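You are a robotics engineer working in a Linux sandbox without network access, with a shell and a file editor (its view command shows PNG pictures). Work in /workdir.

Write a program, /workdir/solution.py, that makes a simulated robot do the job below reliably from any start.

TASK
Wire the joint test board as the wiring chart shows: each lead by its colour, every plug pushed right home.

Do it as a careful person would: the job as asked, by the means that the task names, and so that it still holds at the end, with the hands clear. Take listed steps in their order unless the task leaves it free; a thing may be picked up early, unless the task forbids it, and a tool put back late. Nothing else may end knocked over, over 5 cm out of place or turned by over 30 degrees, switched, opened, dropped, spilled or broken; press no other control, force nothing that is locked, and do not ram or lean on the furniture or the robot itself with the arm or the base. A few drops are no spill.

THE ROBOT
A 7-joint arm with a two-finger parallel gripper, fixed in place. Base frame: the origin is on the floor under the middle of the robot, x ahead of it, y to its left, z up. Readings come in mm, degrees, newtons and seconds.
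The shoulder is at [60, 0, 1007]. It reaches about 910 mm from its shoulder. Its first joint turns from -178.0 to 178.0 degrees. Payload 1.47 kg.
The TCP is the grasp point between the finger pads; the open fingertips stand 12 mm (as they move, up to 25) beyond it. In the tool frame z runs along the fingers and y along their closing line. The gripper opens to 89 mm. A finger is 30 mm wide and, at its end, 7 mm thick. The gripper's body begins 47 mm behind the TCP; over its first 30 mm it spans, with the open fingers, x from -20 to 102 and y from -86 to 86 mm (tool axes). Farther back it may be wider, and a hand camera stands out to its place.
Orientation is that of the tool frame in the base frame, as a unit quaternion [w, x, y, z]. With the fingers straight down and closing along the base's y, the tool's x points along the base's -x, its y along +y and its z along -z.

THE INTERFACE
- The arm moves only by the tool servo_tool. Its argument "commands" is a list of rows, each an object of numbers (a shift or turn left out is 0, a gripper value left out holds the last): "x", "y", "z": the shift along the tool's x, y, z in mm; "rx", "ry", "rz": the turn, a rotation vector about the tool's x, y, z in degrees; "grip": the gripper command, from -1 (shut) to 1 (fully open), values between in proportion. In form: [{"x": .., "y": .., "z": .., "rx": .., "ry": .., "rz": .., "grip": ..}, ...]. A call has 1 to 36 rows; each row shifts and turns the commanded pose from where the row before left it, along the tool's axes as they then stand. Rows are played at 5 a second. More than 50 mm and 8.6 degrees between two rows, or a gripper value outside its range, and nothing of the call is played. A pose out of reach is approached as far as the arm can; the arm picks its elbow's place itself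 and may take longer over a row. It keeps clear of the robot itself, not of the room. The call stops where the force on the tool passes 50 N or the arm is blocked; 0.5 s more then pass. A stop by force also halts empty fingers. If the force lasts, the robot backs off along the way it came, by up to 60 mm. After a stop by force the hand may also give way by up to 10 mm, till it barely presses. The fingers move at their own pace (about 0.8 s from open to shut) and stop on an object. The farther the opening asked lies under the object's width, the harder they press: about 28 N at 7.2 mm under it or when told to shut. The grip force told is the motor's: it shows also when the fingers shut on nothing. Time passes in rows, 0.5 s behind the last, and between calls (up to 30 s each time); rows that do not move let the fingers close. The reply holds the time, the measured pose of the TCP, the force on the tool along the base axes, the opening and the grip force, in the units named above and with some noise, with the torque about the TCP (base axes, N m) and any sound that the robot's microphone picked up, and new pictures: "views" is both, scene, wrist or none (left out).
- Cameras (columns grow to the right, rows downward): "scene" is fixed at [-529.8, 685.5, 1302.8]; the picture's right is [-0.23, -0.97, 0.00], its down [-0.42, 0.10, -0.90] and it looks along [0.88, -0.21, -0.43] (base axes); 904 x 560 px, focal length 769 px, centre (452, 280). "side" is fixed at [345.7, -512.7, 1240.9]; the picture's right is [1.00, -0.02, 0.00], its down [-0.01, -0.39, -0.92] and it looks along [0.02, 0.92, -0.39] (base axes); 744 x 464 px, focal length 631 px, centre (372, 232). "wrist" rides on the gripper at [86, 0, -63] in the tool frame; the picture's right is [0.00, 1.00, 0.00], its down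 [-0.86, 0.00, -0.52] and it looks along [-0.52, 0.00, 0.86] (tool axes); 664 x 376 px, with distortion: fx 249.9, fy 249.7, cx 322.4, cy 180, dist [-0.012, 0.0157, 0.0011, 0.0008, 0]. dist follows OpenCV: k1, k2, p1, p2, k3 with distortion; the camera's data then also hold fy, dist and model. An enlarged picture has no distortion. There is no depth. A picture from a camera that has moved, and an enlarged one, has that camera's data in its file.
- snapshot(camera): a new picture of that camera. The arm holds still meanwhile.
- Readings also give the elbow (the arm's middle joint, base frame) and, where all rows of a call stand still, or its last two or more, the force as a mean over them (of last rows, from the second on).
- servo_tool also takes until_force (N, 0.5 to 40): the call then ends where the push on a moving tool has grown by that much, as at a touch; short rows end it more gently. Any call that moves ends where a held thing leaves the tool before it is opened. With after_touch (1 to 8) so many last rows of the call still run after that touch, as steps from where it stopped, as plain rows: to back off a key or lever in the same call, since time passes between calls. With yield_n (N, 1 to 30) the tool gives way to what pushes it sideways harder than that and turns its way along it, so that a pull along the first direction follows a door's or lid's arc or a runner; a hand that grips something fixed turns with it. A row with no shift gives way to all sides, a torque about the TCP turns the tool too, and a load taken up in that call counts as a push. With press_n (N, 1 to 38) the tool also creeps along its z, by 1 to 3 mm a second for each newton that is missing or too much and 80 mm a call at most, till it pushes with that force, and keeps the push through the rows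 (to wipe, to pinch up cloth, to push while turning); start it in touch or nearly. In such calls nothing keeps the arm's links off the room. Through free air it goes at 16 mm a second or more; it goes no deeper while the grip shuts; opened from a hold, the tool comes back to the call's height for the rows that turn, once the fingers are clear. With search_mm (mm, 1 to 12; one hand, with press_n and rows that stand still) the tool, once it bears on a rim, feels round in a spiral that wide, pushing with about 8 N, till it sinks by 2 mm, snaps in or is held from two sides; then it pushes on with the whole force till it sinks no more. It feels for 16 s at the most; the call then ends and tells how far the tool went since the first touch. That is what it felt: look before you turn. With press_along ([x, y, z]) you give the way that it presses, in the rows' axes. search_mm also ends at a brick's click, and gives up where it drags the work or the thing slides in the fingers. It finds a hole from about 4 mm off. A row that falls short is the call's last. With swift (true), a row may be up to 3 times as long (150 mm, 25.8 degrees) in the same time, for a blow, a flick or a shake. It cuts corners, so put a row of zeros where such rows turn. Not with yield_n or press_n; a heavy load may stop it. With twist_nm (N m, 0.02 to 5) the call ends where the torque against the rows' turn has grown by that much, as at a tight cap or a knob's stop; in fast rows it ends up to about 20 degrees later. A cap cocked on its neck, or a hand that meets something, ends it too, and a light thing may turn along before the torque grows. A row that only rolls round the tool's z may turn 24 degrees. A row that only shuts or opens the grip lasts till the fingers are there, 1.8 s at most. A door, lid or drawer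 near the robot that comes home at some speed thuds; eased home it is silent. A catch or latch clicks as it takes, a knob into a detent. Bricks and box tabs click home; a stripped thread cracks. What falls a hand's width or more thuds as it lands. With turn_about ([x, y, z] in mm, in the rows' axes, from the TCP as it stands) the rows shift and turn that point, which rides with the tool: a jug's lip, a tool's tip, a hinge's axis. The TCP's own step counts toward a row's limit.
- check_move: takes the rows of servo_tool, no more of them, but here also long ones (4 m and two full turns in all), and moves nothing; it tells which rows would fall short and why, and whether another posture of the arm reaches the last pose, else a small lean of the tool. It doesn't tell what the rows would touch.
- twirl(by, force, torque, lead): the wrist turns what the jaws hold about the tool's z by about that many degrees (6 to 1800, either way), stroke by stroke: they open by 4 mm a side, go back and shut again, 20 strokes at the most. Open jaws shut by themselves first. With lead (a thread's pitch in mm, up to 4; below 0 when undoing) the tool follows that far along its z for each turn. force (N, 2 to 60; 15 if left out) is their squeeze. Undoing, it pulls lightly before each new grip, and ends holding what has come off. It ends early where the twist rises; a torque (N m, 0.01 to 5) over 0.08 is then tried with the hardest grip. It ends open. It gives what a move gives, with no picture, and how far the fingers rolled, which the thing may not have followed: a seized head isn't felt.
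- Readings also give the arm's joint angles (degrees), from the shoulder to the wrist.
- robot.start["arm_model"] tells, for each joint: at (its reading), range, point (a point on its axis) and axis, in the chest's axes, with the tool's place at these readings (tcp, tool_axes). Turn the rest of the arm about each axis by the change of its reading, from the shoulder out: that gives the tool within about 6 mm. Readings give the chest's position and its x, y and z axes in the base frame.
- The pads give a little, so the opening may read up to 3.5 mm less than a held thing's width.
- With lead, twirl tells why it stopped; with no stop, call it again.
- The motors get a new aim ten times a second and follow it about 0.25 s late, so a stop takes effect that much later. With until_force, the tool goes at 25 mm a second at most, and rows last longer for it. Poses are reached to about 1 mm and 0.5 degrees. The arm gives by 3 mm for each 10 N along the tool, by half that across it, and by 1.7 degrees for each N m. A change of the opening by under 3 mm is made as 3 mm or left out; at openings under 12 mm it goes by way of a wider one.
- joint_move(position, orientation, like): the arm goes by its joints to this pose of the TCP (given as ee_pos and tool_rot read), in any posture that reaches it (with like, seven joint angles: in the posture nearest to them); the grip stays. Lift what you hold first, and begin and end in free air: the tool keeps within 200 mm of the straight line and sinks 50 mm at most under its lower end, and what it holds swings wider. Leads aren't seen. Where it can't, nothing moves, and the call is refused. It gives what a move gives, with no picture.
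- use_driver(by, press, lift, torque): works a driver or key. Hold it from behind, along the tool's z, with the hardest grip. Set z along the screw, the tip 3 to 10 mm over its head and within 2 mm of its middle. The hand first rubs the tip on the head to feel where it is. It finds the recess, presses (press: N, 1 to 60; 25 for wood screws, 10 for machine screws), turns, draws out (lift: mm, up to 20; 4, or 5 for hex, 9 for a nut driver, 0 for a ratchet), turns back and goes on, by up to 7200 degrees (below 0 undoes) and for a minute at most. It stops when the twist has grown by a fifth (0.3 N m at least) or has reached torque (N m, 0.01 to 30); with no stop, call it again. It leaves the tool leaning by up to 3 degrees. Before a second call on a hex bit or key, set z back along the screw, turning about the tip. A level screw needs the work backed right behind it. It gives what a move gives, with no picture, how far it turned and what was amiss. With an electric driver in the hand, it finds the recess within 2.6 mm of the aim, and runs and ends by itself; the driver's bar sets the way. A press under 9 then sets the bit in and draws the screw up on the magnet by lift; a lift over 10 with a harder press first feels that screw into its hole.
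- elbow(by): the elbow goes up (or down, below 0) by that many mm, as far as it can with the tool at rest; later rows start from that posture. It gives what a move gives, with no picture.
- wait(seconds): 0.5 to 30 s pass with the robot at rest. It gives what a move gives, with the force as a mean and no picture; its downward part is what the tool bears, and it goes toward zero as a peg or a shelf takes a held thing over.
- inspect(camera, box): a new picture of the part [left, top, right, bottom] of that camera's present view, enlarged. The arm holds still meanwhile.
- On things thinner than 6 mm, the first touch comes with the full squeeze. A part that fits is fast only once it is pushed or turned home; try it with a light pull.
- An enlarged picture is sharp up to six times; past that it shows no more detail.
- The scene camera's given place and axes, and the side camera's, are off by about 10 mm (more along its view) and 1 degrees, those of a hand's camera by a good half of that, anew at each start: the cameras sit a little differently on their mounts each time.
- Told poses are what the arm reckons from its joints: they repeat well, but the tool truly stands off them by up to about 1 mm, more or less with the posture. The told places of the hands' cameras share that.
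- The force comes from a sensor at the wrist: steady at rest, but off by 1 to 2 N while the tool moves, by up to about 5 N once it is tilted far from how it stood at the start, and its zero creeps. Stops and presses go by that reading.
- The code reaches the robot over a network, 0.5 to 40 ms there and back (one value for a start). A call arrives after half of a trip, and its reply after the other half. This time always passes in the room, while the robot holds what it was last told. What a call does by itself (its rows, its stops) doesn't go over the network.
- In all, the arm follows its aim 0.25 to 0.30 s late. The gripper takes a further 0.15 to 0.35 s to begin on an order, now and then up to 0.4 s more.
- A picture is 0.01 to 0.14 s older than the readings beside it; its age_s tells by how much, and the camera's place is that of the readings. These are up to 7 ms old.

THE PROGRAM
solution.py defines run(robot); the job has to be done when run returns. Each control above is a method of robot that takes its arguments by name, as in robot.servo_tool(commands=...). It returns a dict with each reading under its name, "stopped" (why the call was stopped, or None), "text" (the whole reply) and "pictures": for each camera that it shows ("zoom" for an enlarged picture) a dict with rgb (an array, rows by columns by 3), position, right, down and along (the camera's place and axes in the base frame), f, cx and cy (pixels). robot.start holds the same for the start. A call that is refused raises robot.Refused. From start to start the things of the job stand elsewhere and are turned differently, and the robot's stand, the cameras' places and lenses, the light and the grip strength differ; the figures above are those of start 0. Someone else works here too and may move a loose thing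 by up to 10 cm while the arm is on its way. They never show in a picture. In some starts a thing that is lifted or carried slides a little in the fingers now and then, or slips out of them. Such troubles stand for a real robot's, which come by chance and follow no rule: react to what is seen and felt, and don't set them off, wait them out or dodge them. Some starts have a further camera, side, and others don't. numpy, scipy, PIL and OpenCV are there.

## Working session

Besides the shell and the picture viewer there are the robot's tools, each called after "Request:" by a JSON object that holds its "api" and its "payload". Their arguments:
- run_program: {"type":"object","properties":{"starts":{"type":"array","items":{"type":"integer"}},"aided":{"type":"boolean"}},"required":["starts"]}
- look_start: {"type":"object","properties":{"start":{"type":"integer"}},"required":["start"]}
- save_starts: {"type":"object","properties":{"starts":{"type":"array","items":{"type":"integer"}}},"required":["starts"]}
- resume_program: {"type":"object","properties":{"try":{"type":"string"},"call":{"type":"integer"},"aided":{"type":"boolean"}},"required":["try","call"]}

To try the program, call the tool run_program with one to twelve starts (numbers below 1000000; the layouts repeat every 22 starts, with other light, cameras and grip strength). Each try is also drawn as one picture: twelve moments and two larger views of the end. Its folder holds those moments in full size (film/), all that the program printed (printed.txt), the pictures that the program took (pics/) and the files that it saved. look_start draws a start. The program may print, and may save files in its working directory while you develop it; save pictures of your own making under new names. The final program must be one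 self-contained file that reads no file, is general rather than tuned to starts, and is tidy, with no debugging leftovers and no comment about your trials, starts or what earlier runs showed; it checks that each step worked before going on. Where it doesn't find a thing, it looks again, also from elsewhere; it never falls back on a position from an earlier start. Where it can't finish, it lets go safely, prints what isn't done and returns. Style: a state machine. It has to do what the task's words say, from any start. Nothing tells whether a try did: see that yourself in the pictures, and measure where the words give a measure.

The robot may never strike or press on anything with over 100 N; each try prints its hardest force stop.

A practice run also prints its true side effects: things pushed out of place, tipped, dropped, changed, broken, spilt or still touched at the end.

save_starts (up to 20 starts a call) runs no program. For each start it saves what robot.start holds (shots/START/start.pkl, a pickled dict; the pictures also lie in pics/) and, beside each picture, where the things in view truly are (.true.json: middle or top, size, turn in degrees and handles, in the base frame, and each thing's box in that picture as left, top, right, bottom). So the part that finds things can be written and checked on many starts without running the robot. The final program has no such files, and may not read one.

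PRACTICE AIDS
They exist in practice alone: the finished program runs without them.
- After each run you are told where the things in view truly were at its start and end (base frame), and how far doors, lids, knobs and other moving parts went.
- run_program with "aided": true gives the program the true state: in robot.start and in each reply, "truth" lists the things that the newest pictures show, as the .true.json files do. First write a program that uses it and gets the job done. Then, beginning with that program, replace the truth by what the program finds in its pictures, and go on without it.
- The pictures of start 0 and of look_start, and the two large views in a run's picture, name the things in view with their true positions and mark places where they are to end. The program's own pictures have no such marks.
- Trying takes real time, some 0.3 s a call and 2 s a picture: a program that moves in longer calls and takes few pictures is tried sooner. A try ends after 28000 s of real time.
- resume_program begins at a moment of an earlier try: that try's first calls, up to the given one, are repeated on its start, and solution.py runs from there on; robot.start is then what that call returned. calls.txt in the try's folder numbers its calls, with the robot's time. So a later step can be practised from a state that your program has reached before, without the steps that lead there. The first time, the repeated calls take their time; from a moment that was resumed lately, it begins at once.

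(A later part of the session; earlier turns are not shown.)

```bash
cd /workdir && cat src/b_table.py src/c_plugs.py src/dev_log.py mk.sh; ls tmp | head -80; ls
```

```text
class Table:
    """A map round the board: how high things stand, where the mat lies and where the top is bare."""

    CELL = 2
    XS, YS = np.arange(-500, 800, CELL), np.arange(-550, 450, CELL)

    def __init__(self, board):
        self.board = board
        self.top, self.yaw = board.place[2], azimuth_of(board.axes[:, 0])
        self.cells = grid(self.XS, self.YS, [0])[:, :, 0]
        self.mat, self.bare = np.zeros((2,) + self.cells.shape[:2], bool)
        self.blocks = np.zeros(self.mat.shape)
        for block in BLOCKS:
            self.blocks[self.index([block.x0 - 2, block.y0 - 2])[0]:self.index([block.x1 + 4, block.y1])[0],
                        self.index([block.x0, block.y0 - 2])[1]:self.index([block.x1, block.y1 + 4])[1]] = block.top
        self.ground = self.heights = self.blocks

    def index(self, local):
        cells = np.rint((np.asarray(local)[..., :2] - [self.XS[0], self.YS[0]]) / self.CELL).astype(int)
        return np.clip(cells[..., 0], 0, len(self.XS) - 1), np.clip(cells[..., 1], 0, len(self.YS) - 1)

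    def at(self, layer, points):
        return layer[self.index(self.board.inner(points))]

    def update(self, view):
        points = self.board.outer(self.cells + MAT_HEIGHT / 2 * UP)
        seen = view.sample(cv2.erode(view.clear, np.ones((9, 9))), points) > 0.99
        colour = view.sample(cv2.GaussianBlur(view.rgb, (0, 0), 1.5), points) + 1
        light = colour.sum(2) / TABLE_COLOUR.sum()
        cool = (colour[..., 2] - colour[..., 0]) / (colour[..., 2] + colour[..., 0])
        green = colour[..., 1] / (colour[..., 2] + colour[..., 0])
        mat = (light > 0.36) & (light < 0.75) & (cool > 0.06) & (cool < 0.22) & (green > 0.5)
        bare = (light > 0.8) & (np.abs(cool + 0.03) < 0.04)
        self.bare |= seen & (mat | bare)
        mat = cv2.morphologyEx(np.where(seen, mat, self.mat).astype(np.uint8), cv2.MORPH_CLOSE, np.ones((19, 19)))
        self.mat = cv2.morphologyEx(mat, cv2.MORPH_OPEN, np.ones((25, 25))) > 0
        self.ground = np.maximum(self.blocks, self.mat * MAT_HEIGHT)

    def mat_middle(self):
        labels, count = ndimage.label(self.mat)
        if count:
            return self.board.outer(self.cells[labels == np.bincount(labels[self.mat]).argmax()].mean(0))
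        return None

    def set_plugs(self, plugs):
        """Renews the heights, with these plugs and the first bit of their cables as obstacles."""
        self.heights = self.ground.copy()
        for plug in plugs:
            points = plug.outer(np.r_[filling((0, BODY_LENGTH, -9, 9, -8, 8), 1.3), filling((0, RELIEF_END + 3, -6, 6, -6, 6), 1.3)])
            np.maximum.at(self.heights, self.index(self.board.inner(points)), points[:, 2] - self.top)

    def height_over(self, points):
        return points[..., 2] - self.top - self.at(self.heights, points)

    def clearance(self, tool):
        return self.height_over(tool.outer(HAND)).min()

    def cramp(self):
        """A layer that tells how badly a plug would lie at each place: near the board, an edge or other things."""
        from_board = ndimage.distance_transform_edt(self.blocks == 0) * self.CELL
        free = cv2.morphologyEx((self.bare | (from_board < 25)).astype(np.uint8), cv2.MORPH_CLOSE, np.ones((15, 15)))
        room = ndimage.distance_transform_edt(free) * self.CELL
        return (np.maximum(45 - room, 0) ** 2 + np.maximum(55 - from_board, 0) ** 2) / 20 + 500 * (room == 0)


# --------------------------------------------------------------------------------- the plugs

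PLUG_HUES = {"red": (-25, 13), "yellow": (36, 64), "blue": (205, 245)}
Fit = namedtuple("Fit", "score pose scores")  # scores: for each view, the share of the outline that meets an edge


def sideways(plug):
    """The same plug, with its frame rolled by a quarter turn."""
    return plug._replace(width=plug.height, height=plug.width, pin_width=plug.pin_height, pin_height=plug.pin_width)


class PlugView:
    """A view, with a measure for each pixel of how much it looks like one kind of plug."""

    def __init__(self, view, plug, board, held=False):
        self.view, self.plug, self.held = view, plug, held
        rgb = cv2.GaussianBlur(view.rgb, (0, 0), 0.8) + 1
        hue, saturation, value = cv2.split(cv2.cvtColor(rgb, cv2.COLOR_RGB2HSV))
        if plug.colour in PLUG_HUES:
            low, high = PLUG_HUES[plug.colour]
            like = ramp(np.abs(wrap(hue - (low + high) / 2)) - (high - low) / 2, 3, -3) * ramp(saturation, 0.36, 0.52)
            layers = np.sqrt(rgb)
        else:  # grey is bluer than the table, shadows included, and less blue than the mat
            tint = cv2.GaussianBlur(np.log(rgb[..., 2] / rgb[..., 0]), (0, 0), 0.8).clip(-0.1, 0.25)
            like = ramp(value, 145, 125) * ramp(value, 20, 35) * ramp(saturation, 0.4, 0.3)
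            if not held:
                cool = ramp(tint, -0.025, 0.02) * ramp(tint, 0.16, 0.12)
                cool[view.cover([block_corners(board, BLOCKS[0], 0)])] *= 0.6
                cool[view.cover([block_corners(board, block) for block in BLOCKS if block.colour in MODULE_COLOURS])] = 1
                like *= cool
            layers = np.dstack([np.sqrt(rgb.sum(2)), (4 if held else 12) * tint])
        for block in BLOCKS:
            if block.colour == plug.colour and not held:  # before a module of its colour, a plug is the brighter
                top, whole = (view.cover([block_corners(board, block, bottom)]) for bottom in (None, BLOCKS[0].top))
                if top.any():
                    like[whole] *= ramp(value[whole] / np.median(value[top]), 1.0, 1.15)
        self.like = like
        self.layers = np.dstack([like, layers])

        radius, circle = 2.6, turn(X, np.arange(0, 360, 30)) @ Y
        half = np.array([BODY_LENGTH, plug.width, plug.height]) / 2 - radius
        body = MIDDLE + corners((-1, 1) * 3)[:, None] * half + radius * unit(filling((-1, 1) * 3, 1))
        rim = RELIEF_END * X + 2.8 * circle
        self.solids = (body.reshape(-1, 3), np.r_[BODY_LENGTH * X + 4.4 * circle, rim], rim,
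                       np.r_[RELIEF_END * X + 2.4 * circle, (RELIEF_END + 15) * X + 4 * circle],
                       corners((-1, 0, -0.5, 0.5, -0.5, 0.5)) * (plug.pin - 1.7, plug.pin_width, plug.pin_height))

    def thickness(self, place):
        """High where the likeness forms a blob of a plug's size."""
        like, scale = self.like * self.view.clear, self.view.scale(place)
        return cv2.GaussianBlur(like, (0, 0), 4 * scale) - cv2.GaussianBlur(like, (0, 0), 12 * scale)

    def rough_match(self, middles, axes):
        """For each middle and each axis, how well a plug there fills the likeness."""
        inside = [(along, side, 0) for along in range(-10, 11, 5) for side in (-4.5, 0, 4.5)]
        inside += [(along, 0, 0) for along in range(16, 32, 3)]
        outside = [(along, side, 0) for along in (-10, 0, 10) for side in (-12.5, 12.5)]
        outside += [(along, side, 4) for along in (22, 30) for side in (-7, 7)] + [(-13, -4, -10), (-13, 4, -10)]
        ray = unit(middles[0] - self.view.pose.place)
        across = unit(np.cross(axes, ray))
        frames = np.stack([axes, across, np.cross(ray, across)], 1)
        within, without = (self.view.sample(self.like, middles[:, None, None] + np.array(pattern) @ frames).mean(-1)
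                           for pattern in (inside, outside))
        return within - without

    def roughness(self, pose):
        """How much the light changes from mm to mm along the body: little on a plug, much on lettering."""
        across = unit(np.cross(X, pose.inner(self.view.pose.place)))
        lines = np.outer(np.arange(4, BODY_LENGTH - 3), X) + np.multiply.outer([[-3], [0], [3]], across)
        return np.median(np.abs(np.diff(np.log(self.view.sample(self.view.rgb, pose.outer(lines)).sum(-1) + 10))))

    def overlap(self, one, other):
        apart = np.subtract(*self.view.project([one.outer(MIDDLE), other.outer(MIDDLE)]))
        return np.linalg.norm(apart) < 13 * self.view.scale(one.place)

    def outline(self, pose):
        """Points of the plug's outline and their outward normals, in the plug's frame."""
        camera = pose.inner(self.view.pose.place)
        hulls = []
        for solid in self.solids:
            pixels = self.view.project(pose.outer(solid)).astype(np.float32)
            ring = solid[cv2.convexHull(pixels, returnPoints=False)[:, 0]]
            ring = np.r_[ring, ring[:1]]
            hulls.append((ring, unit(np.cross(ring[1:] - camera, ring[:-1] - camera))))
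        body, relief, rim, cable, pin = hulls
        shown = [(body, [relief, cable] + [pin] * (self.plug.keyed and self.held)),
                 (relief, [cable] if camera[0] > 50 else [cable, body])]
        shown += [(pin, [body])] * self.plug.keyed + [(rim, [cable])] * self.held
        parts = []
        for (ring, normals), covers in shown:
            run = np.r_[0, np.linalg.norm(np.diff(ring, axis=0), axis=1).cumsum()]
            stations = np.arange(0.4, run[-1], 0.8)
            points = np.transpose([np.interp(stations, run, values) for values in ring.T])
            free = np.all([((points - camera) @ cover.T).max(1) > 0 for _, cover in covers], 0)
            if self.held:  # the pads mirror the plug's flanks
                free &= (np.abs(points[:, 1]) < self.plug.width / 2 - 0.6) | (points[:, 0] > BODY_LENGTH - 4)
            parts.append(np.c_[points, normals[np.searchsorted(run, stations) - 1]][free])
        return np.hsplit(np.concatenate(parts), 2)

    def edges(self, pose, points, normals, reach):
        """For each outline point: how far off its edge is, how clear that edge is, and whether it is in sight."""
        steps = np.linspace(-reach, reach, 21)
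        gap = max(1.2 / self.view.scale(pose.place), reach / 8)
        offsets = np.add.outer([-gap, gap, -gap - 0.7, gap + 0.7], steps)
        near, far, inner, outer = self.view.sample(
            self.layers, pose.outer(points[:, None] + offsets[:, None, :, None] * normals[:, None]),
            cv2.BORDER_REPLICATE)
        change = np.linalg.norm((far - near)[..., 1:], axis=-1)
        fitting = (0.15 + 0.85 * inner[..., 0]) * (1 - 0.55 * outer[..., 0])
        if self.held:
            fitting = np.where(points[:, :1] > BODY_LENGTH - 0.1, 1, 1 - 0.7 * outer[..., 0] * (points[:, :1] < 4))
        strength = change / (change + 1.2) * np.where(points[:, :1] < -0.5, 0.8, fitting)
        weights = strength ** 4 * np.exp(-2 * (steps / reach) ** 2)
        total = weights.sum(1) + 1e-12
        in_sight = self.view.sample(self.view.clear, pose.outer(points)[None])[0] + self.held > 0.9
        return weights @ steps / total, (weights * strength).sum(1) / total, in_sight


def fit_plug(views, guess, slack=(5, 5, 5, 30, 20, 20), reach=4):
    """Draws the plug's outline onto its edges in the views.

    slack tells how far the guess may be off, along and about the plug's axes.
    """
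    pose, centred = guess, Pose(np.eye(3), MIDDLE)
    shifts = np.zeros((len(views), 3))  # each view may be off by a little of its own
    prior = 1 / np.r_[slack, [0.6] * shifts.size] ** 2
    for reach in np.geomspace(reach, 0.9, 14):
        rows, misses, weights, scores = [], [], [], []
        for view, shift, slot in zip(views, shifts, np.eye(len(views)) * (len(views) > 1)):
            shown = pose.shifted(pose.axes @ shift)
            points, normals = view.outline(shown)
            miss, strength, in_sight = view.edges(shown, points, normals, reach)
            rows.append(np.c_[normals, np.radians(np.cross(points - MIDDLE, normals)), np.kron(slot, normals)])
            misses.append(miss)
            weights.append(in_sight * ramp(strength, 0.05, 0.5) / (4 * miss ** 2 + 0.44 * reach ** 2))
            met = ramp(strength, 0.05, 0.45) * ramp(np.abs(miss), 0.7, 0.2)
            scores.append(met @ in_sight / max(in_sight.sum(), 0.7 * len(met)))
        rows, misses, weights = map(np.concatenate, (rows, misses, weights))
        moved = (guess @ centred).inverse() @ pose @ centred
        so_far = np.r_[moved.place, Rotation.from_matrix(moved.axes).as_rotvec(degrees=True), shifts.ravel()]
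        step = np.linalg.solve(rows.T * weights @ rows + np.diag(prior), rows.T * weights @ misses - prior * so_far)
        pose = pose @ centred @ small_pose(step[:6]) @ centred.inverse()
        shifts += step[6:].reshape(-1, 3)
    return Fit(np.mean(scores), pose, scores)


def best_fit(fits):
    return max(fits, key=lambda fit: fit.score)


def fit_any_roll(views, guess):
    return best_fit(fit_plug(views, guess.turned(X, roll)) for roll in range(0, 180 if views[0].plug.keyed else 90, 30))


def fit_nearby(view, guess):
    """Fits a plug that may have been nudged since the guess was made."""
    shifts = [np.zeros(3)] + [distance * heading(azimuth) for distance in (5, 11) for azimuth in range(0, 360, 60)]
    return best_fit(fit_plug([view], guess.shifted(shift), (3, 3, 3, 15, 10, 15)) for shift in shifts)


def looks_home(views, seat, board):
    """Whether the views show a plug right down in its socket."""
    views, home = [PlugView(view, seat.plug._replace(keyed=False), board) for view in views], board @ seat.pose
    if not views:
        return False
    fit = best_fit(fit_plug(views, home.shifted(rise * UP), (3, 1.5, 1.5, 10, 3, 3), 3) for rise in (0, 5))
    return fit.score > 0.45 and fit.pose.place[2] < home.place[2] + 2.5


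def fit_held(view, guess):
    """Fits a plug between the fingers, where it may have slid and turned about their closing line."""
    side, middle = guess.axes[:, 1], guess.outer(MIDDLE)
    across = unit(np.cross(side, middle - view.view.pose.place))
    seeds = [guess.turned(Y, angle, MIDDLE).shifted(shift * across + offset * side)
             for angle in range(-21, 15, 7) for shift in np.linspace(-7.5, 7.5, 7) for offset in (-1.2, 1.2)]
    fits = [fit_plug([view], seed, (1.5, 2, 1.5, 1, 8, 1), 2.5) for seed in seeds]
    return max(fits, key=lambda fit: fit.score - fit.pose.angle_to(guess) / 180
               - np.linalg.norm(fit.pose.outer(MIDDLE) - middle) / 100)


def find_plugs(views, table, place, span):
    """Fits of the plugs that the views show within span mm round the place, the clearest first."""
    plug = views[0].plug

    def afloat(middles, axes):
        """How unlikely it is that a plug lies there, by its height over what would bear it."""
        along = np.array([-plug.pin, 2, BODY_LENGTH - 2]) - MIDDLE[0]
        points = middles[..., None, :] + along[:, None] * axes[..., None, :]
        depths = np.hypot(axes[..., :1], axes[..., 1:2]) * [plug.pin_height, plug.height, plug.height] / 2
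        lowest = (points[..., 2] - depths - table.top - table.at(table.ground, points)).min(-1)
        return 0.3 * ramp(lowest, -3, -12) + 0.15 * ramp(lowest, 3, 25)

    steps = np.arange(-span / 2, span / 2, 3)
    space = grid(place[0] + steps, place[1] + steps, table.top + np.arange(5, 100, 3))
    blobs = np.min([view.view.sample(view.thickness(place), space) for view in views], 0)
    blobs *= space[..., 2] > table.top + table.at(table.ground, space[:, :, :1]) + 2
    peaks = (blobs == ndimage.maximum_filter(blobs, 5)) & (blobs > 0.22)
    frames = np.array([attitude(azimuth, lean) for lean in range(-15, 90, 15)
                       for azimuth in np.arange(0, 360, 12 / math.cos(math.radians(lean)))])
    axes = frames[:, :, 0]
    guesses = []
    for peak in space[peaks][np.argsort(-blobs[peaks])[:14]]:
        middles = peak + filling((-4, 4) * 3, 4)
        match = np.mean([view.rough_match(middles, axes) for view in views], 0) - afloat(middles[:, None], axes)
        for _ in range(3):
            middle, frame = np.unravel_index(match.argmax(), match.shape)
            guesses.append((match.max(), Pose(frames[frame], middles[middle] - frames[frame] @ MIDDLE)))
            match[:, axes @ axes[frame] > 0.85] = 0
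    guesses.sort(key=lambda guess: -guess[0])
    fits = [fit_plug(views, guess, reach=5) for match, guess in guesses[:14] if match > 0.4]
    fits = [fit._replace(score=fit.score - afloat(fit.pose.outer(MIDDLE), fit.pose.axes[:, 0])) for fit in fits]
    found = []
    for fit in sorted(fits, key=lambda fit: -fit.score):
        if fit.score > 0.45 and not any(view.overlap(fit.pose, other.pose) for view in views for other in found):
            found.append(fit_any_roll(views, fit.pose))
    return [fit for fit in found if fit.score > 0.56 and np.mean([view.roughness(fit.pose) for view in views]) < 0.033]


# ---- DEV logging
import pickle, time, builtins, traceback
_F = open('dbg.txt', 'a')
def log(*a): builtins.print(*a, file=_F, flush=True)
_P = open('views.pkl', 'ab')
np.set_printoptions(precision=1, suppress=True, linewidth=200)
JOB = None
def _extra(r): return [l[:110] for l in r['text'].split('\n') if l.split(':')[0] not in ('time_s','ee_pos','tool_rot','wrist_force','wrist_torque','width','grip_force','joint angles','elbow','chest position','chest axes',"joints allow a turn about the tool's z of",'mean force')]
def _truth(colour=None):
    return [t for t in JOB.arm.reading.get('truth', []) if t['name'].endswith(' plug') and (colour is None or t['name'] == colour + ' plug')]
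def _b(p): return (JOB.board.inner(p) if JOB.board else np.array(p)).round().astype(int).tolist()
def _tl(): return [(_b(t['centre']), t.get('yaw'), t.get('tilt')) for t in _truth(JOB.colour)] if JOB.colour else ''
NCALL = [0]
class _Robot:
    def __init__(s, r): s._r = r; s.start = r.start; s.Refused = r.Refused
    def __getattr__(s, name):
        f = getattr(s._r, name)
        def g(**k):
            NCALL[0] += 1
            try: d = f(**k)
            except s.Refused as e:
                log('    #%d REFUSED' % NCALL[0], name, str(e)[:200], np.round(k.get('like', []))); raise
            if name in ('inspect', 'snapshot', 'wait'): return d
            JOB.arm.reading = d
            tag = {'joint_move': 'leg', 'servo_tool': 'press' if 'press_n' in k else 'grip' if list(k.get('commands', [{}])[0]) == ['grip'] else 'move'}.get(name, name)
            J = np.round(d['joint angles']).astype(int); p = JOB.arm.pose
            off = ' OFF%d' % np.abs(J - k['like']).max() if 'like' in k and np.abs(J - k['like']).max() > 25 else ''
            log('    #%d' % NCALL[0], tag + off, d['time_s'], _b(d['ee_pos']), 'az%.0f t%.0f' % (wrap(p.azimuth - (JOB.table.yaw if JOB.table else 0)), np.degrees(np.arcsin(p.axes[2, 0]))), 'J', J.tolist(), 'F%.0f' % np.linalg.norm(d['wrist_force']), 'w', d['width'], _extra(d) or '', _tl())
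            return d
        return g
_look = Arm.look
NPIC = [0]
def look(self, target=None, span=None):
    v = _look(self, target, span)
    raw = np.clip(np.rint(v.rgb / v.gain), 0, 255).astype(np.uint8)
    pz = lambda p: None if p is None else (p.axes, p.place)
    pickle.dump(dict(n=NPIC[0], state=JOB.state_name, colour=JOB.colour, socket=JOB.socket, png=cv2.imencode('.png', raw)[1], told=pz(v.told), f=v.focal, centre=v.centre, gain=v.gain,
        err=pz(self.mount_error), tool=pz(self.pose), width=self.width, truth=_truth(), target=target, span=span, board=pz(JOB.board), held=pz(JOB.held), plug=pz(JOB.grasp and JOB.grasp.frame), kind=JOB.plug and tuple(JOB.plug),
        seated={k: (tuple(p.plug), pz(p.pose)) for k, p in JOB.seated.items()}, time=self.reading['time_s']), _P); _P.flush()
    log('    look', NPIC[0], span); NPIC[0] += 1
    return v
Arm.look = look
def _pl(p):
    q = JOB.board.inverse() @ p
    return '%s az%.0f lean%.0f roll%.0f' % (_b(p.outer([11, 0, 0])), azimuth_of(q.axes[:, 0]), np.degrees(np.arcsin(q.axes[2, 0])), np.degrees(np.arctan2(q.axes[2, 1], -q.axes[2, 2])))
def _th(h): return np.degrees(np.arcsin(-h.axes[2, 0]))
def _spy(name, show, owner=None):
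    f = getattr(owner, name) if owner else globals()[name]
    def g(*a, **k):
        r = f(*a, **k); log('   >', name, show(r, *a)); return r
    setattr(owner, name, g) if owner else globals().__setitem__(name, g)
_spy('find_plugs', lambda r, *a: ['%.2f %s' % (f.score, _pl(f.pose)) for f in r])
_spy('fit_nearby', lambda r, v, g: 'alone %.2f %s | joint %s' % (r.score, _pl(r.pose), _pl(g)))
_spy('fit_held', lambda r, v, g: '%.2f theta %.0f from %.0f' % (r.score, _th(JOB.arm.pose.inverse() @ r.pose), _th(JOB.arm.pose.inverse() @ g)) + ' tip moved %s' % (JOB.arm.pose.inner(r.pose.outer([-12, 0, 0])) - JOB.arm.pose.inner(g.outer([-12, 0, 0]))))
_spy('looks_home', lambda r, v, s, b: '%s %s' % (s.plug.colour, r))
_spy('plan_grasp', lambda r, *a: r and 'cost %.0f w%d %s theta %.0f depth %.1f' % (r.cost, r.plug.width, _pl(r.frame), _th(r.tool.inverse() @ r.frame), (r.frame.inner(r.tool.outer([15, 0, 25]))[2] - r.plug.height / 2 + .7)), Job)
_spy('look_closer', lambda r, j: '%s views %d' % (r, len(j.views)), Job)
_spy('sight_socket', lambda r, j: 'shift %s swing %.0f' % (j.board.inner(j.target.place) - SOCKETS[j.socket], wrap(j.target.azimuth - j.table.yaw - 90)), Job)
_move = Arm.move
def move(self, *p, **k):
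    r = _move(self, *p, **k)
    if k.get('ease') == 12 and SWING and 'truth' in self.reading:
        for _ in range(5):
            self.wait(0.7); log('    swing', self.reading['time_s'], _tl())
    return r
Arm.move = move
SWING, LIMIT = False, 1000
_spy('feel_height', lambda r, j, b: '%s seen %.1f' % (r, b.place[2]), Job)
_spy('resting_place', lambda r, *a: _b(r), Job)
def run(robot):
    global JOB
    self = JOB = Job(_Robot(robot))
    state = self.survey; trace = []
    if 'RESUME' in globals(): state = RESUME(self)
    while state and self.arm.reading['time_s'] < LIMIT:
        self.state_name = state.__name__
        t = time.process_time()
        log('##', state.__name__, self.colour, self.socket, self.arm.reading['time_s'])
        try: nxt = state()
        except Exception:
            log(traceback.format_exc()); builtins.print('CRASH', traceback.format_exc()[-160:]); return
        if time.process_time() - t > 5: log('  cpu %.1f' % (time.process_time() - t))
        if state.__name__ == 'survey' and self.board: log('board', self.board.place, round(self.table.yaw, 2), 'err', self.arm.mount_error.place, Rotation.from_matrix(self.arm.mount_error.axes).as_rotvec(degrees=True))
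        if state.__name__ == 'map_table': cv2.imwrite('map.png', (np.dstack([self.table.bare, self.table.mat, self.table.blocks > 0]) * 255).astype(np.uint8).transpose(1, 0, 2)[::-1])
        if state.__name__ in ('put_back', 'set_down', 'dropped', 'unplug', 'survey') or state.__name__ in ('pick', 'check') and nxt.__name__ == 'choose': trace.append('%s:%s@%.0f' % (state.__name__, self.colour, self.arm.reading['time_s']))
        state = nxt
    builtins.print('t', self.arm.reading['time_s'], *trace)
#!/bin/bash
# build solution.py from the sources plus optional dev hooks
cd /workdir/src; cat a_base.py b_table.py c_plugs.py d_job.py "$@" > ../solution.py
ba0.py
cal.pkl
dbg.txt
dv.py
ed.py
f1.txt
f2.txt
f_0.txt
f_12.txt
f_15.txt
f_18.txt
f_2.txt
f_20.txt
f_21.txt
f_4.txt
f_9.txt
fake.py
lay.py
lay2.py
m1.png
m2.png
mont.py
pr.py
s1.txt
sh.sh
show.py
sm.py
smoke.py
src_014
src_015
t10.py
t11.py
t12.py
t13.py
t14.py
t15.py
t16.py
t17.py
t18.py
t19.py
t2.py
t20.py
t21.py
t22.py
t23.py
t24.py
t25.py
t26.py
t27.py
t28.py
t29.py
t3.py
t30.py
t31.py
t32.py
t4.py
t5.py
t6.py
t7.py
t8.py
t9.py
t_board.py
tl.py
views.pkl
vw.py
e1.py
e2.py
e3.py
e4.py
e5.py
e6.py
e7.py
lib0.py
mk.sh
pics
runs
shots
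solution.py
src
start0
tmp
```

```bash
cd /workdir && cat tmp/sm.py tmp/tl.py tmp/sh.sh tmp/ed.py tmp/vw.py; cd tmp; python3 sm.py 017_start2,017_start15,017_start18,017_start3
```

```text
import re,sys
# one line per carry: sm.py RUN [T0 T1]
for r in sys.argv[1].split(','):
    t0,t1=(map(float,sys.argv[2:4]) if len(sys.argv)>3 else (0,1e9)); out=[]; t=0; print('==',r)
    def flush():
        global out
        if out and t0<=t<=t1: print(' '.join(out)[:330])
        out=[]
    last=''
    for l in open(f'/workdir/runs/{r}/dbg.txt'):
        l=l.strip().replace(', ',',')
        if l.startswith('## '):
            p=l.split(); st=p[1]
            if st in('find','check'): flush(); t=float(p[-1]); out=['%.0f %s %s'%(t,p[2][:3],'CHECK' if st=='check' else p[3][:4]+(p[4] if p[3]=='CH' else ''))]
            if st in('put_back','set_down','dropped','unplug','survey','fetch'): out.append(st.upper())
            if st=='carry' and any('spot' in o for o in out):
                m=re.findall(r'\(\[(-?\d+),(-?\d+),(-?\d+)\],[^,]*,(\d+)\)',last)
                if m: out.append('land(%s,%s,%s)t%s'%min(m,key=lambda x:int(x[2])))
        elif l.startswith('> find_plugs'): out.append('F['+';'.join(re.sub(r' az.* lean(-?\d+).*',r'L\1',x) for x in re.findall(r"'(.*?)'",l)[:2])+']')
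        elif l.startswith('> plan_grasp'): g='None' if 'None' in l else re.sub(r'.*cost (\d+) w(\d+).*theta (\d+) depth (\S+)',r'c\1 th\3 d\4',l)
        elif l.startswith('> look_closer'): out.append('+'+l[-1] if 'True' in l else 'LOST('+g+')')
        elif l.startswith('> resting_place'): out.append('spot'+l.split()[-1].replace(',0]',']'))
        elif l.startswith('> sight_socket'): out.append('S:'+re.sub(r' +',' ',l[15:]).replace('shift ','').replace(' 0. ]',']').replace('swing ','sw'))
        elif l.startswith('> fit_held'): out.append('H'+re.sub(r'> fit_held (\S+) theta (\S+).*',r'\1/\2',l))
        elif l.startswith('> looks_home') and 'False' in l: out.append('doubt:'+l.split()[2])
        elif l.startswith('#'):
            last=l
            if ' press ' in l: out.append('SNAP' if 'snap' in l else 'nosnap')
            elif 'REFUSED' in l: out.append('REF')
            elif 'force on the tool passed' in l: out.append('FORCE')
            elif 'out of reach' in l: out.append('short')
            elif 'heard' in l: out.append('<'+re.search(r"heard: ([^']*)",l).group(1)+'>')
            if ' grip ' in l and out and out[-1][0]=='+': out.append('(%s w%s)'%(g,re.search(r' w (\S+)',l).group(1)))
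    flush()
import re,sys
# tl.py RUN T0 T1 : hand and plug places per call
r,t0,t1=sys.argv[1],float(sys.argv[2]),float(sys.argv[3]); last=None
for l in open(f'/workdir/runs/{r}/dbg.txt'):
    l=l.strip().replace(', ',',')
    m=re.match(r'#(\d+) (\w+)(?: OFF\d+)? (\S+) (\[.*?\]) (az\S+ t\S+) J (\[.*?\]) (F\d+) w (\S+)',l)
    if m:
        last=float(m.group(3))
        if t0<=last<=t1: print(m.group(1),m.group(2),m.group(3),m.group(4),m.group(5),m.group(6) if len(sys.argv)>4 else '',' '.join(a+'t'+c for a,b,c in re.findall(r'\((\[.*?\]),([^,]*),([^,)]*)\)',l)))
    elif 'REFUSED' in l and last and t0<=last<=t1: print(l[:150])
#!/bin/bash
# sh.sh RUN T0 T1 [WIDTH] [SKIP-REGEX]
awk -v a=$2 -v b=$3 '{ if ($1=="##") t=$NF; else if ($1 ~ /^#[0-9]/ && $2!="REFUSED") t=($3 ~ /^OFF/ ? $4 : $3); if (t+0>=a && t+0<=b) print }' /workdir/runs/$1/dbg.txt | grep -Ev "${5:-^XXX}" | sed 's/^ *//; s/, /,/g; s/\.0\b//g' | cut -c1-${4:-170}
A,B,C,D,L=['/workdir/src/'+f for f in ('a_base.py','b_table.py','c_plugs.py','d_job.py','dev_log.py')]
def sub(path, old, new):
    s=open(path).read(); assert s.count(old)==1, (path, s.count(old), old[:60]); open(path,'w').write(s.replace(old,new))
def span(path, a, b, new):
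    s=open(path).read(); i=s.index(a); j=s.index(b,i) if b else len(s); open(path,'w').write(s[:i]+new+s[j:])
import pickle,cv2,sys,glob,numpy as np
sys.path.insert(0,'/workdir/tmp'); from mont import mont
def load(run):
    L=[]
    with open(glob.glob('/workdir/runs/%s/views.pkl'%run)[0],'rb') as f:
        while True:
            try: L.append(pickle.load(f))
            except EOFError: break
    return L
if __name__=='__main__':
    cols=int(sys.argv[1]); W=int(sys.argv[2]); ims=[]
    for a in sys.argv[3:]:
        run,sel=a.split(':'); L=load(run)
        idx=[i for i,d in enumerate(L) if d['state']==sel] if sel.isalpha() else eval('['+sel+']')
        for i in idx:
            d=L[i]; im=cv2.imdecode(d['png'],1)[...,::-1]; im=cv2.resize(im,(W,W*376//664),interpolation=cv2.INTER_AREA).copy()
            cv2.putText(im,'%s %d %s %s'%(run[-8:],i,d['state'],d['colour']),(3,12),0,0.45,(0,255,255),1); ims.append(im)
    mont(ims,cols,'/workdir/tmp/m1.png')
== 017_start2
SURVEY
38 red POWE F[0.95 [444,-83,16]L-0;0.94 [397,-81,16]L1] +3 +4 (c14 th20 d-0.0 w14.0) spot[30,-135] land(38,-122,15)t54 S:[-0.9 -0.1 -0. ] sw-15 H1.00/14 nosnap SNAP
126 red 24 F[0.92 [17,-132,14]L42] +3 +4 (c7 th28 d6.0 w14.0) S:[-0.5 -0.5 -0. ] sw45 H0.99/27 SNAP
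169 gre JOIN F[0.83 [209,-71,21]L-16;0.79 [257,-74,17]L-4] +3 +4 (c10 th28 d0.0 w16.0) spot[218,19] land(205,34,21)t72 S:[-1.2 -0.3 -0. ] sw0 H0.88/17 SNAP
251 gre DRIV F[] F[0.86 [218,159,9]L18] +3 +4 (c10 th34 d4.5 w16.0) S:[ 0.2 -0.4 -0. ] sw0 H0.86/30 SNAP
318 yel CHA F[0.95 [351,-78,17]L-0;0.95 [303,-76,16]L0] +3 +4 (c11 th24 d-0.0 w14.0) spot[224,-50] land(226,-33,18)t75 S:[-0.3 -0.5 -0. ] sw-30 H1.00/22 SNAP
389 yel CURR F[0.94 [222,-38,20]L5] +3 +4 (c13 th28 d6.0 w18.8)
415 yel CURR F[0.95 [222,-38,21]L7;0.83 [63,-49,59]L77] +3 +4 (c17 th28 d3.0 w14.4) S:[-0.1 -0.5 -0. ] sw-15 H0.99/30 SNAP
462 blu FORC F[0.94 [491,-85,15]L2;0.95 [539,-88,16]L1] +3 +4 (c20 th16 d0.0 w14.0) spot[253,61] land(234,82,17)t79 S:[-0.2 -0.2 -0. ] sw45 H0.99/15 SNAP
532 blu CHB F[0.96 [200,91,16]L-12] +3 +4 (c31 th28 d-3.0 w15.2)
561 blu CHB F[0.96 [198,91,17]L-24] UNPLUG <pop> spot[251,28] land(255,36,17)t80 S:[-0.5 -2.4 -0. ] sw30 H0.97/24 SNAP
637 blu CHB F[0.93 [222,56,16]L1] +3 +4 (c23 th11 d1.5 w14.0) S:[ 0. -0. -0.] sw60 H0.99/10 SNAP
686 blu CHECK
== 017_start15
SURVEY
39 red POWE F[0.96 [374,-122,16]L0;0.96 [421,-133,16]L-1] +3 +4 (c6 th28 d-0.0 w13.9) spot[75,-146] land(75,-122,13)t61 S:[ 0.2 0.2 -0. ] sw15 H1.00/28 SNAP
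111 red 24 REF REF F[0.92 [51,-114,13]L38] +3 +4 (c25 th28 d0.0 w19.1)
140 red 24 F[0.91 [50,-114,13]L36] +3 +4 (c23 th34 d1.5 w18.0)
166 red 24 F[0.91 [51,-115,13]L34] +3 +4 (c20 th28 d-1.5 w13.9) S:[-0.3 -0.1 -0. ] sw45 H1.00/22 nosnap SNAP FORCE
228 gre JOIN F[0.88 [238,-91,16]L1;0.86 [191,-80,20]L-13] +3 +4 (c5 th28 d0.0 w15.9) spot[218,19] land(197,25,19)t73 S:[-0.6 -0.2 -0. ] sw0 H0.87/27 SNAP
309 gre DRIV F[0.94 [251,89,18]L9] +3 +4 (c5 th28 d3.0 w15.9) S:[ 0.6 0. -0. ] sw0 H0.85/19 SNAP short
361 yel CHA F[0.96 [329,-112,16]L-1;0.96 [283,-101,16]L1] +3 +4 (c5 th28 d0.0 w13.9) spot[224,-50] land(227,-30,20)t65 S:[-0. -0.2 -0. ] sw-15 H0.99/24 SNAP
433 yel CURR F[0.95 [219,-38,19]L14] +3 +4 (c2 th28 d6.0 w13.9) REF S:[ 0.4 -0.1 -0. ] sw0 H0.99/28 SNAP
481 blu FORC REF F[0.95 [466,-143,15]L2;0.95 [512,-154,15]L2] +3 +4 (c6 th28 d-0.0 w13.9) spot[250,83] land(237,105,12)t65 S:[-0. -0. -0.] sw45 H0.99/27 SNAP
553 blu CHB F[0.97 [206,111,8]L-10] +3 +4 (c6 th28 d-0.0 w13.9) S:[-0. 0. -0.] sw60 H0.96/24 SNAP
602 blu CHECK
== 017_start18
SURVEY
37 red POWE F[0.96 [369,-182,17]L1;0.96 [416,-190,17]L1] +3 +4 (c4 th28 d0.0 w14.0) spot[9,-161] land(17,-142,14)t62 S:[ 0.7 -2.2 -0. ] sw-15 H0.99/28 SNAP
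107 red 24 F[0.91 [2,-138,15]L39] +3 +4 (c7 th28 d6.0 w14.0) S:[ 1.8 -1.3 -0. ] sw45 H0.99/29 SNAP
150 gre JOIN F[0.84 [232,-157,18]L1;0.65 [186,-145,22]L-4] +3 +4 (c5 th28 d1.5 w15.9) spot[218,19] land(203,22,19)t82 S:[-0.4 -3.2 -0. ] sw-0 H0.84/27 SNAP
230 gre DRIV F[0.81 [202,22,19]L-6] +3 +4 (c14 th28 d1.5 w14.0) S:[ 0.7 0.7 -0. ] sw90 H0.80/27 SNAP
276 yel CHA F[0.96 [324,-174,17]L1;0.96 [277,-165,18]L1] +3 +4 (c4 th28 d1.5 w14.0) spot[224,-50] land(224,-36,21)t65 S:[ 0.9 -2.8 -0. ] sw-15 H1.00/29 SNAP
349 yel CURR F[0.96 [216,-41,21]L6] +3 +4 (c9 th28 d6.0 w14.0) S:[ 1.1 -2.7 -0. ] sw-15 H0.99/28 SNAP
398 blu FORC F[0.96 [509,-207,15]L2;0.95 [462,-199,15]L2] +3 +4 (c7 th28 d-0.0 w14.0) spot[253,50] land(239,73,11)t75 S:[ 2.1 -2.7 -0. ] sw30 H0.99/28 SNAP
471 blu CHB F[0.92 [208,84,8]L-4;0.86 [89,49,54]L88] UNPLUG <pop> spot[250,17] land(252,21,17)t82 S:[ 2.1 -3. -0. ] sw30 H0.95/29 SNAP
550 blu CHB F[0.89 [175,80,12]L-1] UNPLUG <pop> spot[239,-15] land(243,-8,17)t82 S:[ 2.3 -2.6 -0. ] sw30 H0.98/29 SNAP
628 blu CHB F[0.95 [208,22,16]L-2;0.85 [90,51,52]L82] +3 +4 (c28 th5 d1.5 w14.0) S:[-0. -0. -0.] sw60 H0.99/5 SNAP
678 blu CHECK
== 017_start3
SURVEY
39 red POWE F[0.96 [427,-62,15]L-1;0.96 [474,-67,16]L-0] +3 +4 (c6 th28 d0.0 w14.0) spot[30,-135] land(-1,-122,14)t58 S:[-0.5 -0.3] sw0 H0.94/25 SNAP
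108 red 24 F[0.92 [-11,-127,13]L36] +3 +4 (c6 th28 d6.0 w14.0) S:[-0.6 -0.1] sw45 H0.95/27 SNAP
153 gre JOIN F[0.85 [288,-45,17]L-4;0.82 [239,-39,16]L-5] +3 +4 (c4 th28 d1.5 w16.0) spot[218,19] <thud> DROPPED
193 gre JOIN F[0.91 [264,-55,17]L6;0.89 [230,-33,17]L0] +3 +4 (c22 th28 d0.0 w14.0) spot[207,-25] land(155,-14,19)t50 S:[0.2 0.7] sw90 H0.85/25 SNAP
273 gre DRIV F[0.89 [167,50,19]L34] +3 +4 (c9 th28 d6.0 w16.0) S:[ 0. -0.6] sw0 H0.73/5 nosnap SNAP
344 yel CHA F[0.96 [334,-50,16]L1;0.96 [381,-56,16]L-1] +3 +4 (c5 th28 d0.0 w14.0) spot[224,-50] land(228,-28,21)t64 S:[-0.2 -0.4] sw-15 H0.94/28 SNAP
419 yel CURR F[0.96 [219,-36,18]L15] +3 +4 (c1 th28 d6.0 w14.0) S:[-0.6 -0.6] sw0 H0.94/28 SNAP
466 blu FORC F[0.95 [520,-73,16]L2;0.95 [567,-79,17]L2] +3 +4 (c9 th28 d0.0 w14.0) spot[250,83] land(235,99,17)t81 S:[ 0. -0. 0.] sw45 H0.96/21 SNAP
540 blu CHB F[0.95 [151,114,7]L-7;0.87 [90,48,53]L89] UNPLUG <pop> spot[239,115] land(215,121,12)t84 S:[ 0. -0. 0.] sw45 H0.93/28 SNAP
617 blu CHB F[0.94 [166,125,9]L-21] UNPLUG <pop> spot[253,50] land(231,62,17)t80 S:[ 0. -0. 0.] sw45 H0.91/22 SNAP
696 blu CHB F[0.91 [165,89,7]L2;0.88 [90,49,52]L85] UNPLUG <pop> spot[229,135] land(211,141,10)t73 S:[ 0. -0. 0.] sw45 H0.93/28 SNAP
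775 blu CHB F[0.99 [197,141,10]L-25] UNPLUG <pop> spot[250,17] land(252,22,17)t78 S:[ 0. -0. 0.] sw30 H0.92/28 SNAP
856 blu CHB F[0.96 [207,45,8]L-0] +3 +4 (c19 th20 d1.5 w14.4) S:[ 0. -0. 0.] sw-15 H0.92/17 SNAP
909 blu CHECK
```

```bash
cd /workdir && ls runs/017_start3 runs/017_start3/film | head -40; cd tmp; python3 tl.py 017_start3 466 620; python3 tl.py 017_start18 398 680
```

```text
runs/017_start3:
calls.txt
dbg.txt
film
film.png
map.png
pics
printed.txt
solution.py
views.pkl

runs/017_start3/film:
00_0s.png
01_29s.png
02_67s.png
03_108s.png
04_154s.png
05_225s.png
06_282s.png
07_400s.png
08_557s.png
09_690s.png
10_809s.png
11_921s.png
250 move 466.3 [0,-155,137] az89 t63  [66,-50,55]t0 [3,-49,55]t0
251 leg 467.6 [1,-155,231] az89 t63  [521,-74,15]t90 [569,-80,15]t90
252 leg 469.1 [96,-122,238] az71 t46  [521,-74,15]t90 [569,-80,15]t90
253 leg 470.5 [192,-88,239] az69 t27  [521,-74,15]t90 [569,-80,15]t90
254 leg 472.0 [289,-55,230] az73 t20  [521,-74,15]t90 [569,-80,15]t90
257 leg 475.4 [498,-120,230] az73 t20  [521,-74,15]t90 [569,-80,15]t90
260 grip 480.1 [499,-121,230] az73 t20  [521,-74,15]t90 [569,-80,15]t90
261 leg 481.6 [509,-78,232] az80 t-3  [521,-74,15]t90 [569,-80,15]t90
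262 leg 483.0 [520,-35,236] az83 t-15  [521,-74,15]t90 [569,-80,15]t90
264 move 486.1 [520,-36,83] az84 t-26  [521,-74,15]t90 [569,-80,15]t90
266 move 488.4 [521,-48,56] az83 t-28  [521,-74,15]t90 [569,-80,15]t90
268 move 490.8 [521,-57,39] az83 t-28  [521,-74,15]t90 [569,-80,15]t90
269 grip 492.2 [521,-57,38] az83 t-28  [520,-72,15]t90 [569,-80,15]t90
270 move 500.6 [521,-44,217] az83 t-9  [522,-51,190]t72 [581,-83,19]t67
271 move 507.8 [522,-28,380] az82 t11  [524,-26,353]t52 [546,32,79]t6
272 move 512.6 [292,40,380] az134 t8  [295,44,352]t58 [260,99,71]t5
273 move 520.4 [193,19,205] az135 t13  [191,21,176]t55 [236,99,18]t73
274 move 522.0 [180,16,190] az135 t14  [177,18,162]t54 [235,99,17]t81
275 leg 523.8 [144,25,164] az146 t42  [128,31,141]t28 [232,100,17]t79
276 leg 525.6 [108,35,137] az135 t60  [92,51,120]t9 [155,114,10]t71
279 move 528.7 [109,35,107] az135 t60  [92,51,90]t8 [154,114,8]t83
281 move 532.7 [111,33,87] az135 t67  [94,51,73]t2 [153,115,8]t87
282 press 536.4 [112,32,67] az136 t71  [94,49,55]t1 [153,115,7]t90
283 grip 537.6 [112,32,67] az136 t71  [94,49,55]t1 [153,115,7]t90
284 move 539.6 [180,-33,119] az136 t71  [94,49,55]t1 [153,115,7]t90
285 leg 540.8 [180,-33,234] az136 t71  [94,49,55]t1 [153,115,7]t90
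286 leg 542.4 [170,-18,238] az143 t49  [94,49,55]t1 [153,115,7]t90
287 leg 543.9 [160,-4,242] az128 t25  [94,49,55]t1 [153,115,7]t90
288 leg 545.3 [149,9,237] az109 t12  [94,49,55]t1 [153,115,7]t90
289 leg 546.8 [139,24,230] az90 t20  [94,49,55]t1 [153,115,7]t90
292 leg 549.4 [359,24,230] az90 t20  [94,49,55]t1 [153,115,7]t90
295 grip 552.8 [359,24,230] az90 t20  [94,49,55]t1 [153,115,7]t90
296 leg 554.4 [285,18,239] az115 t28  [94,49,55]t1 [153,115,7]t90
297 leg 555.8 [210,13,238] az133 t47  [94,49,55]t1 [153,115,7]t90
298 leg 557.3 [136,7,230] az135 t63  [94,49,55]t1 [153,115,7]t90
300 move 560.1 [137,7,96] az135 t62  [94,49,55]t1 [153,115,7]t90
301 move 562.7 [104,37,71] az135 t62  [94,49,55]t1 [153,115,7]t90
302 grip 564.0 [105,39,73] az135 t62  [94,49,55]t1 [153,115,7]t90
303 move 569.6 [105,38,103] az135 t62  [93,49,85]t0 [154,114,9]t80
304 leg 570.6 [104,37,130] az135 t62  [93,49,112]t0 [156,113,11]t68
305 leg 572.5 [104,37,138] az149 t42  [94,39,116]t21 [154,112,9]t78
306 leg 574.3 [105,38,153] az135 t10  [108,34,129]t51 [152,113,7]t90
308 move 583.9 [103,61,330] az135 t10  [108,59,306]t52 [90,114,32]t8
309 move 586.7 [103,68,379] az135 t10  [108,67,356]t51 [72,116,79]t5
310 move 590.9 [282,72,380] az134 t8  [288,71,357]t53 [206,122,82]t6
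311 move 598.6 [189,31,205] az135 t13  [192,28,181]t48 [215,121,15]t78
312 move 600.2 [177,25,190] az135 t15  [180,24,166]t46 [215,121,12]t84
313 leg 602.0 [140,32,164] az146 t42  [131,35,142]t20 [213,123,13]t82
314 leg 603.8 [104,39,137] az135 t60  [93,50,119]t1 [168,125,10]t71
317 move 606.7 [104,39,108] az135 t60  [94,49,89]t1 [168,125,10]t71
319 move 610.7 [105,40,92] az135 t60  [94,51,74]t1 [168,125,10]t71
320 press 614.1 [105,38,73] az136 t62  [94,49,54]t0 [168,125,7]t90
321 grip 615.3 [105,38,73] az136 t61  [94,49,55]t0 [168,125,7]t90
322 move 617.3 [168,-23,140] az136 t61  [94,49,55]t0 [168,125,7]t90
323 leg 618.5 [168,-23,231] az136 t62  [94,49,55]t0 [168,125,7]t90
227 leg 398.9 [-25,-154,230] az75 t62  [462,-198,16]t90 [509,-207,16]t90
228 leg 400.3 [62,-158,237] az61 t46  [462,-198,16]t90 [509,-207,16]t90
229 leg 401.7 [148,-162,238] az62 t27  [462,-198,16]t90 [509,-207,16]t90
230 leg 403.3 [234,-166,230] az68 t20  [462,-198,16]t90 [509,-207,16]t90
233 leg 406.1 [438,-247,230] az68 t20  [462,-198,16]t90 [509,-207,16]t90
236 grip 409.8 [438,-247,230] az68 t20  [462,-198,16]t90 [509,-207,16]t90
237 leg 411.4 [453,-204,231] az76 t-3  [462,-198,16]t90 [509,-207,16]t90
238 leg 413.2 [467,-160,235] az81 t-24  [462,-198,16]t90 [509,-207,16]t90
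240 move 416.1 [466,-161,82] az80 t-26  [462,-198,16]t90 [509,-207,16]t90
242 move 418.3 [466,-174,55] az79 t-28  [462,-198,16]t90 [509,-207,16]t90
244 move 420.7 [465,-183,39] az80 t-28  [462,-198,16]t90 [509,-207,16]t90
245 grip 422.1 [465,-183,39] az80 t-28  [461,-198,16]t90 [509,-207,16]t90
246 move 430.4 [464,-168,217] az80 t-10  [462,-177,190]t72 [521,-211,20]t67
247 move 437.6 [464,-152,380] az79 t11  [466,-151,353]t51 [490,-93,79]t6
248 move 442.3 [283,-2,380] az117 t18  [285,6,354]t45 [254,72,84]t3
249 move 450.1 [181,-3,205] az120 t13  [178,-1,177]t49 [239,72,12]t67
250 move 451.6 [168,-3,190] az120 t15  [164,0,162]t47 [239,73,11]t75
251 leg 453.2 [147,9,172] az132 t34  [131,16,148]t29 [237,74,11]t74
252 leg 454.6 [125,20,154] az132 t52  [106,34,136]t12 [216,78,11]t72
253 leg 456.1 [104,31,137] az120 t60  [89,51,122]t2 [210,82,11]t75
256 move 459.2 [106,29,107] az120 t60  [91,49,91]t2 [208,83,9]t87
258 move 463.4 [107,29,91] az120 t60  [91,49,75]t2 [208,83,8]t90
259 press 467.2 [108,28,70] az121 t64  [91,49,56]t1 [207,83,8]t90
260 grip 468.6 [108,28,70] az121 t64  [91,49,56]t1 [207,83,8]t90
261 move 470.6 [154,-48,133] az121 t64  [91,49,56]t1 [207,83,8]t90
262 leg 471.7 [154,-48,230] az121 t65  [91,49,56]t1 [207,83,8]t90
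263 leg 473.3 [148,-30,239] az126 t45  [91,49,56]t1 [207,83,8]t90
264 leg 474.9 [143,-12,239] az108 t22  [91,49,56]t1 [207,83,8]t90
265 leg 476.6 [136,6,230] az82 t20  [91,49,56]t1 [207,83,8]t90
268 leg 479.8 [353,-23,230] az82 t20  [91,49,56]t1 [207,83,8]t90
271 grip 484.1 [354,-24,230] az82 t20  [91,49,56]t1 [207,83,8]t90
272 leg 485.8 [278,-18,239] az108 t31  [91,49,56]t1 [207,83,8]t90
273 leg 487.2 [201,-12,237] az122 t51  [91,49,56]t1 [207,83,8]t90
274 leg 488.6 [126,-6,230] az119 t63  [91,49,56]t1 [207,83,8]t90
276 move 491.4 [125,-5,95] az120 t62  [91,49,56]t1 [207,83,8]t90
277 move 493.9 [103,32,72] az120 t62  [91,49,56]t1 [207,83,8]t90
278 grip 495.3 [104,33,73] az120 t62  [91,49,56]t1 [207,83,8]t90
279 move 500.8 [104,32,104] az120 t62  [91,48,86]t1 [208,83,8]t89
280 leg 501.7 [104,32,130] az120 t62  [91,48,113]t1 [209,82,10]t78
281 leg 503.2 [104,32,134] az135 t54  [87,41,115]t10 [202,83,10]t81
282 leg 504.6 [104,32,138] az135 t33  [92,33,115]t31 [198,85,9]t85
283 leg 506.2 [104,32,154] az121 t10  [104,29,129]t52 [198,85,9]t85
285 move 515.6 [104,55,331] az118 t27  [105,60,307]t36 [107,112,44]t10
286 move 518.2 [104,62,379] az116 t32  [105,71,356]t32 [85,120,93]t5
287 move 522.5 [279,-35,381] az119 t9  [283,-37,357]t53 [295,1,81]t13
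288 move 530.3 [179,-14,205] az120 t13  [178,-16,180]t49 [253,21,19]t74
289 move 531.8 [166,-11,189] az120 t15  [165,-12,164]t47 [252,21,17]t82
290 leg 533.7 [134,13,163] az132 t45  [120,19,141]t18 [238,29,18]t81
291 leg 535.4 [100,36,138] az120 t60  [88,52,120]t2 [175,81,10]t77
294 move 538.5 [103,34,107] az120 t60  [91,50,90]t2 [175,81,10]t82
296 move 543.0 [104,33,90] az120 t59  [93,49,72]t2 [175,81,10]t82
297 press 546.5 [105,32,72] az121 t62  [92,49,56]t1 [174,80,11]t82
298 grip 547.8 [105,33,72] az121 t62  [92,49,56]t1 [174,80,11]t82
299 move 549.8 [151,-43,138] az121 t62  [92,49,56]t0 [174,80,11]t82
300 leg 550.9 [150,-43,230] az120 t63  [92,49,56]t0 [174,80,11]t82
301 leg 552.6 [145,-38,239] az123 t44  [92,49,56]t0 [174,80,11]t82
302 leg 554.1 [139,-33,239] az106 t22  [92,49,56]t0 [174,80,11]t82
303 leg 555.9 [133,-28,230] az83 t20  [92,49,56]t0 [174,80,11]t82
306 leg 559.0 [349,-57,231] az82 t20  [92,49,56]t0 [174,80,11]t82
309 grip 562.7 [350,-58,230] az82 t20  [92,49,56]t0 [174,80,11]t82
310 leg 564.3 [276,-40,239] az107 t31  [92,49,56]t0 [174,80,11]t82
311 leg 565.7 [200,-23,236] az121 t51  [92,49,56]t0 [174,80,11]t82
312 leg 567.2 [125,-6,229] az119 t63  [92,49,56]t0 [174,80,11]t82
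314 move 569.9 [126,-5,96] az120 t62  [92,49,56]t0 [174,80,11]t82
315 move 572.5 [103,32,71] az120 t62  [92,49,56]t0 [174,80,11]t82
316 grip 573.8 [104,33,71] az120 t62  [92,49,56]t1 [174,80,11]t82
317 move 579.4 [103,32,103] az120 t62  [91,49,87]t1 [175,81,8]t89
318 leg 580.3 [103,32,129] az120 t62  [90,47,114]t1 [177,80,10]t77
319 leg 581.9 [103,32,135] az135 t54  [87,42,117]t10 [174,80,10]t80
320 leg 583.4 [102,32,138] az135 t33  [90,33,116]t30 [173,79,10]t82
321 leg 585.0 [103,32,152] az120 t10  [103,30,129]t51 [173,79,10]t82
323 move 594.3 [103,55,330] az118 t27  [103,61,307]t36 [115,106,44]t12
324 move 596.8 [102,63,380] az116 t32  [103,72,358]t32 [85,118,95]t6
325 move 601.4 [270,-68,381] az119 t9  [273,-68,357]t53 [274,-31,79]t10
326 move 609.2 [176,-26,204] az120 t13  [174,-27,180]t48 [243,-9,19]t75
327 move 610.7 [164,-20,189] az120 t15  [162,-20,165]t47 [243,-8,17]t82
328 leg 612.5 [133,9,163] az131 t44  [120,16,143]t18 [232,-1,18]t81
329 leg 614.3 [101,36,137] az120 t60  [90,52,121]t1 [210,19,17]t84
332 move 617.3 [102,34,108] az120 t60  [90,50,92]t2 [208,21,16]t90
334 move 621.4 [105,34,91] az120 t60  [93,49,74]t2 [208,21,16]t90
335 press 625.0 [105,33,71] az121 t62  [92,49,56]t0 [208,21,16]t90
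336 grip 626.2 [105,34,71] az121 t62  [92,49,56]t0 [208,21,16]t90
337 move 628.3 [151,-41,138] az121 t62  [92,49,56]t0 [208,21,16]t90
338 leg 629.4 [151,-41,230] az120 t62  [92,49,56]t0 [208,21,16]t90
339 leg 631.0 [142,-48,239] az123 t43  [92,49,56]t0 [208,21,16]t90
340 leg 632.6 [133,-55,239] az106 t22  [92,49,56]t0 [208,21,16]t90
341 leg 634.3 [122,-62,229] az83 t20  [92,49,56]t0 [208,21,16]t90
344 leg 636.8 [342,-88,230] az83 t20  [92,49,56]t0 [208,21,16]t90
347 grip 640.5 [341,-88,230] az83 t20  [92,49,56]t0 [208,21,16]t90
348 leg 641.9 [263,-28,234] az110 t4  [92,49,56]t0 [208,21,16]t90
349 leg 643.1 [187,33,235] az133 t-5  [92,49,56]t0 [208,21,16]t90
351 move 646.2 [187,34,85] az134 t-12  [92,49,56]t0 [208,21,16]t90
353 move 648.7 [200,29,52] az135 t-6  [92,49,56]t0 [208,21,16]t90
355 move 651.2 [202,29,33] az135 t-6  [92,49,56]t0 [207,22,16]t90
356 grip 652.6 [201,29,34] az135 t-6  [92,49,56]t0 [207,22,16]t90
357 move 653.9 [201,28,68] az135 t-6  [92,49,56]t0 [208,21,50]t90
358 leg 655.0 [202,28,132] az135 t-5  [92,49,56]t0 [208,21,114]t90
359 leg 656.8 [189,-30,141] az162 t34  [92,49,56]t0 [179,-38,123]t51
360 leg 658.8 [177,-88,153] az150 t83  [92,49,56]t0 [158,-79,142]t2
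362 move 660.5 [177,-89,130] az150 t83  [92,49,56]t0 [159,-80,120]t2
364 move 664.0 [125,-59,100] az150 t83  [92,49,56]t0 [106,-50,90]t2
366 move 668.6 [126,-58,83] az150 t83  [92,49,56]t0 [107,-49,73]t2
367 press 675.1 [129,-61,64] az151 t86  [92,49,56]t0 [110,-52,56]t1
368 grip 676.3 [129,-61,64] az151 t86  [92,49,56]t0 [110,-52,56]t1
369 move 678.2 [217,-109,90] az151 t86  [92,49,56]t0 [110,-52,56]t1
370 leg 679.5 [217,-110,256] az151 t86  [92,49,56]t0 [110,-52,56]t1
```

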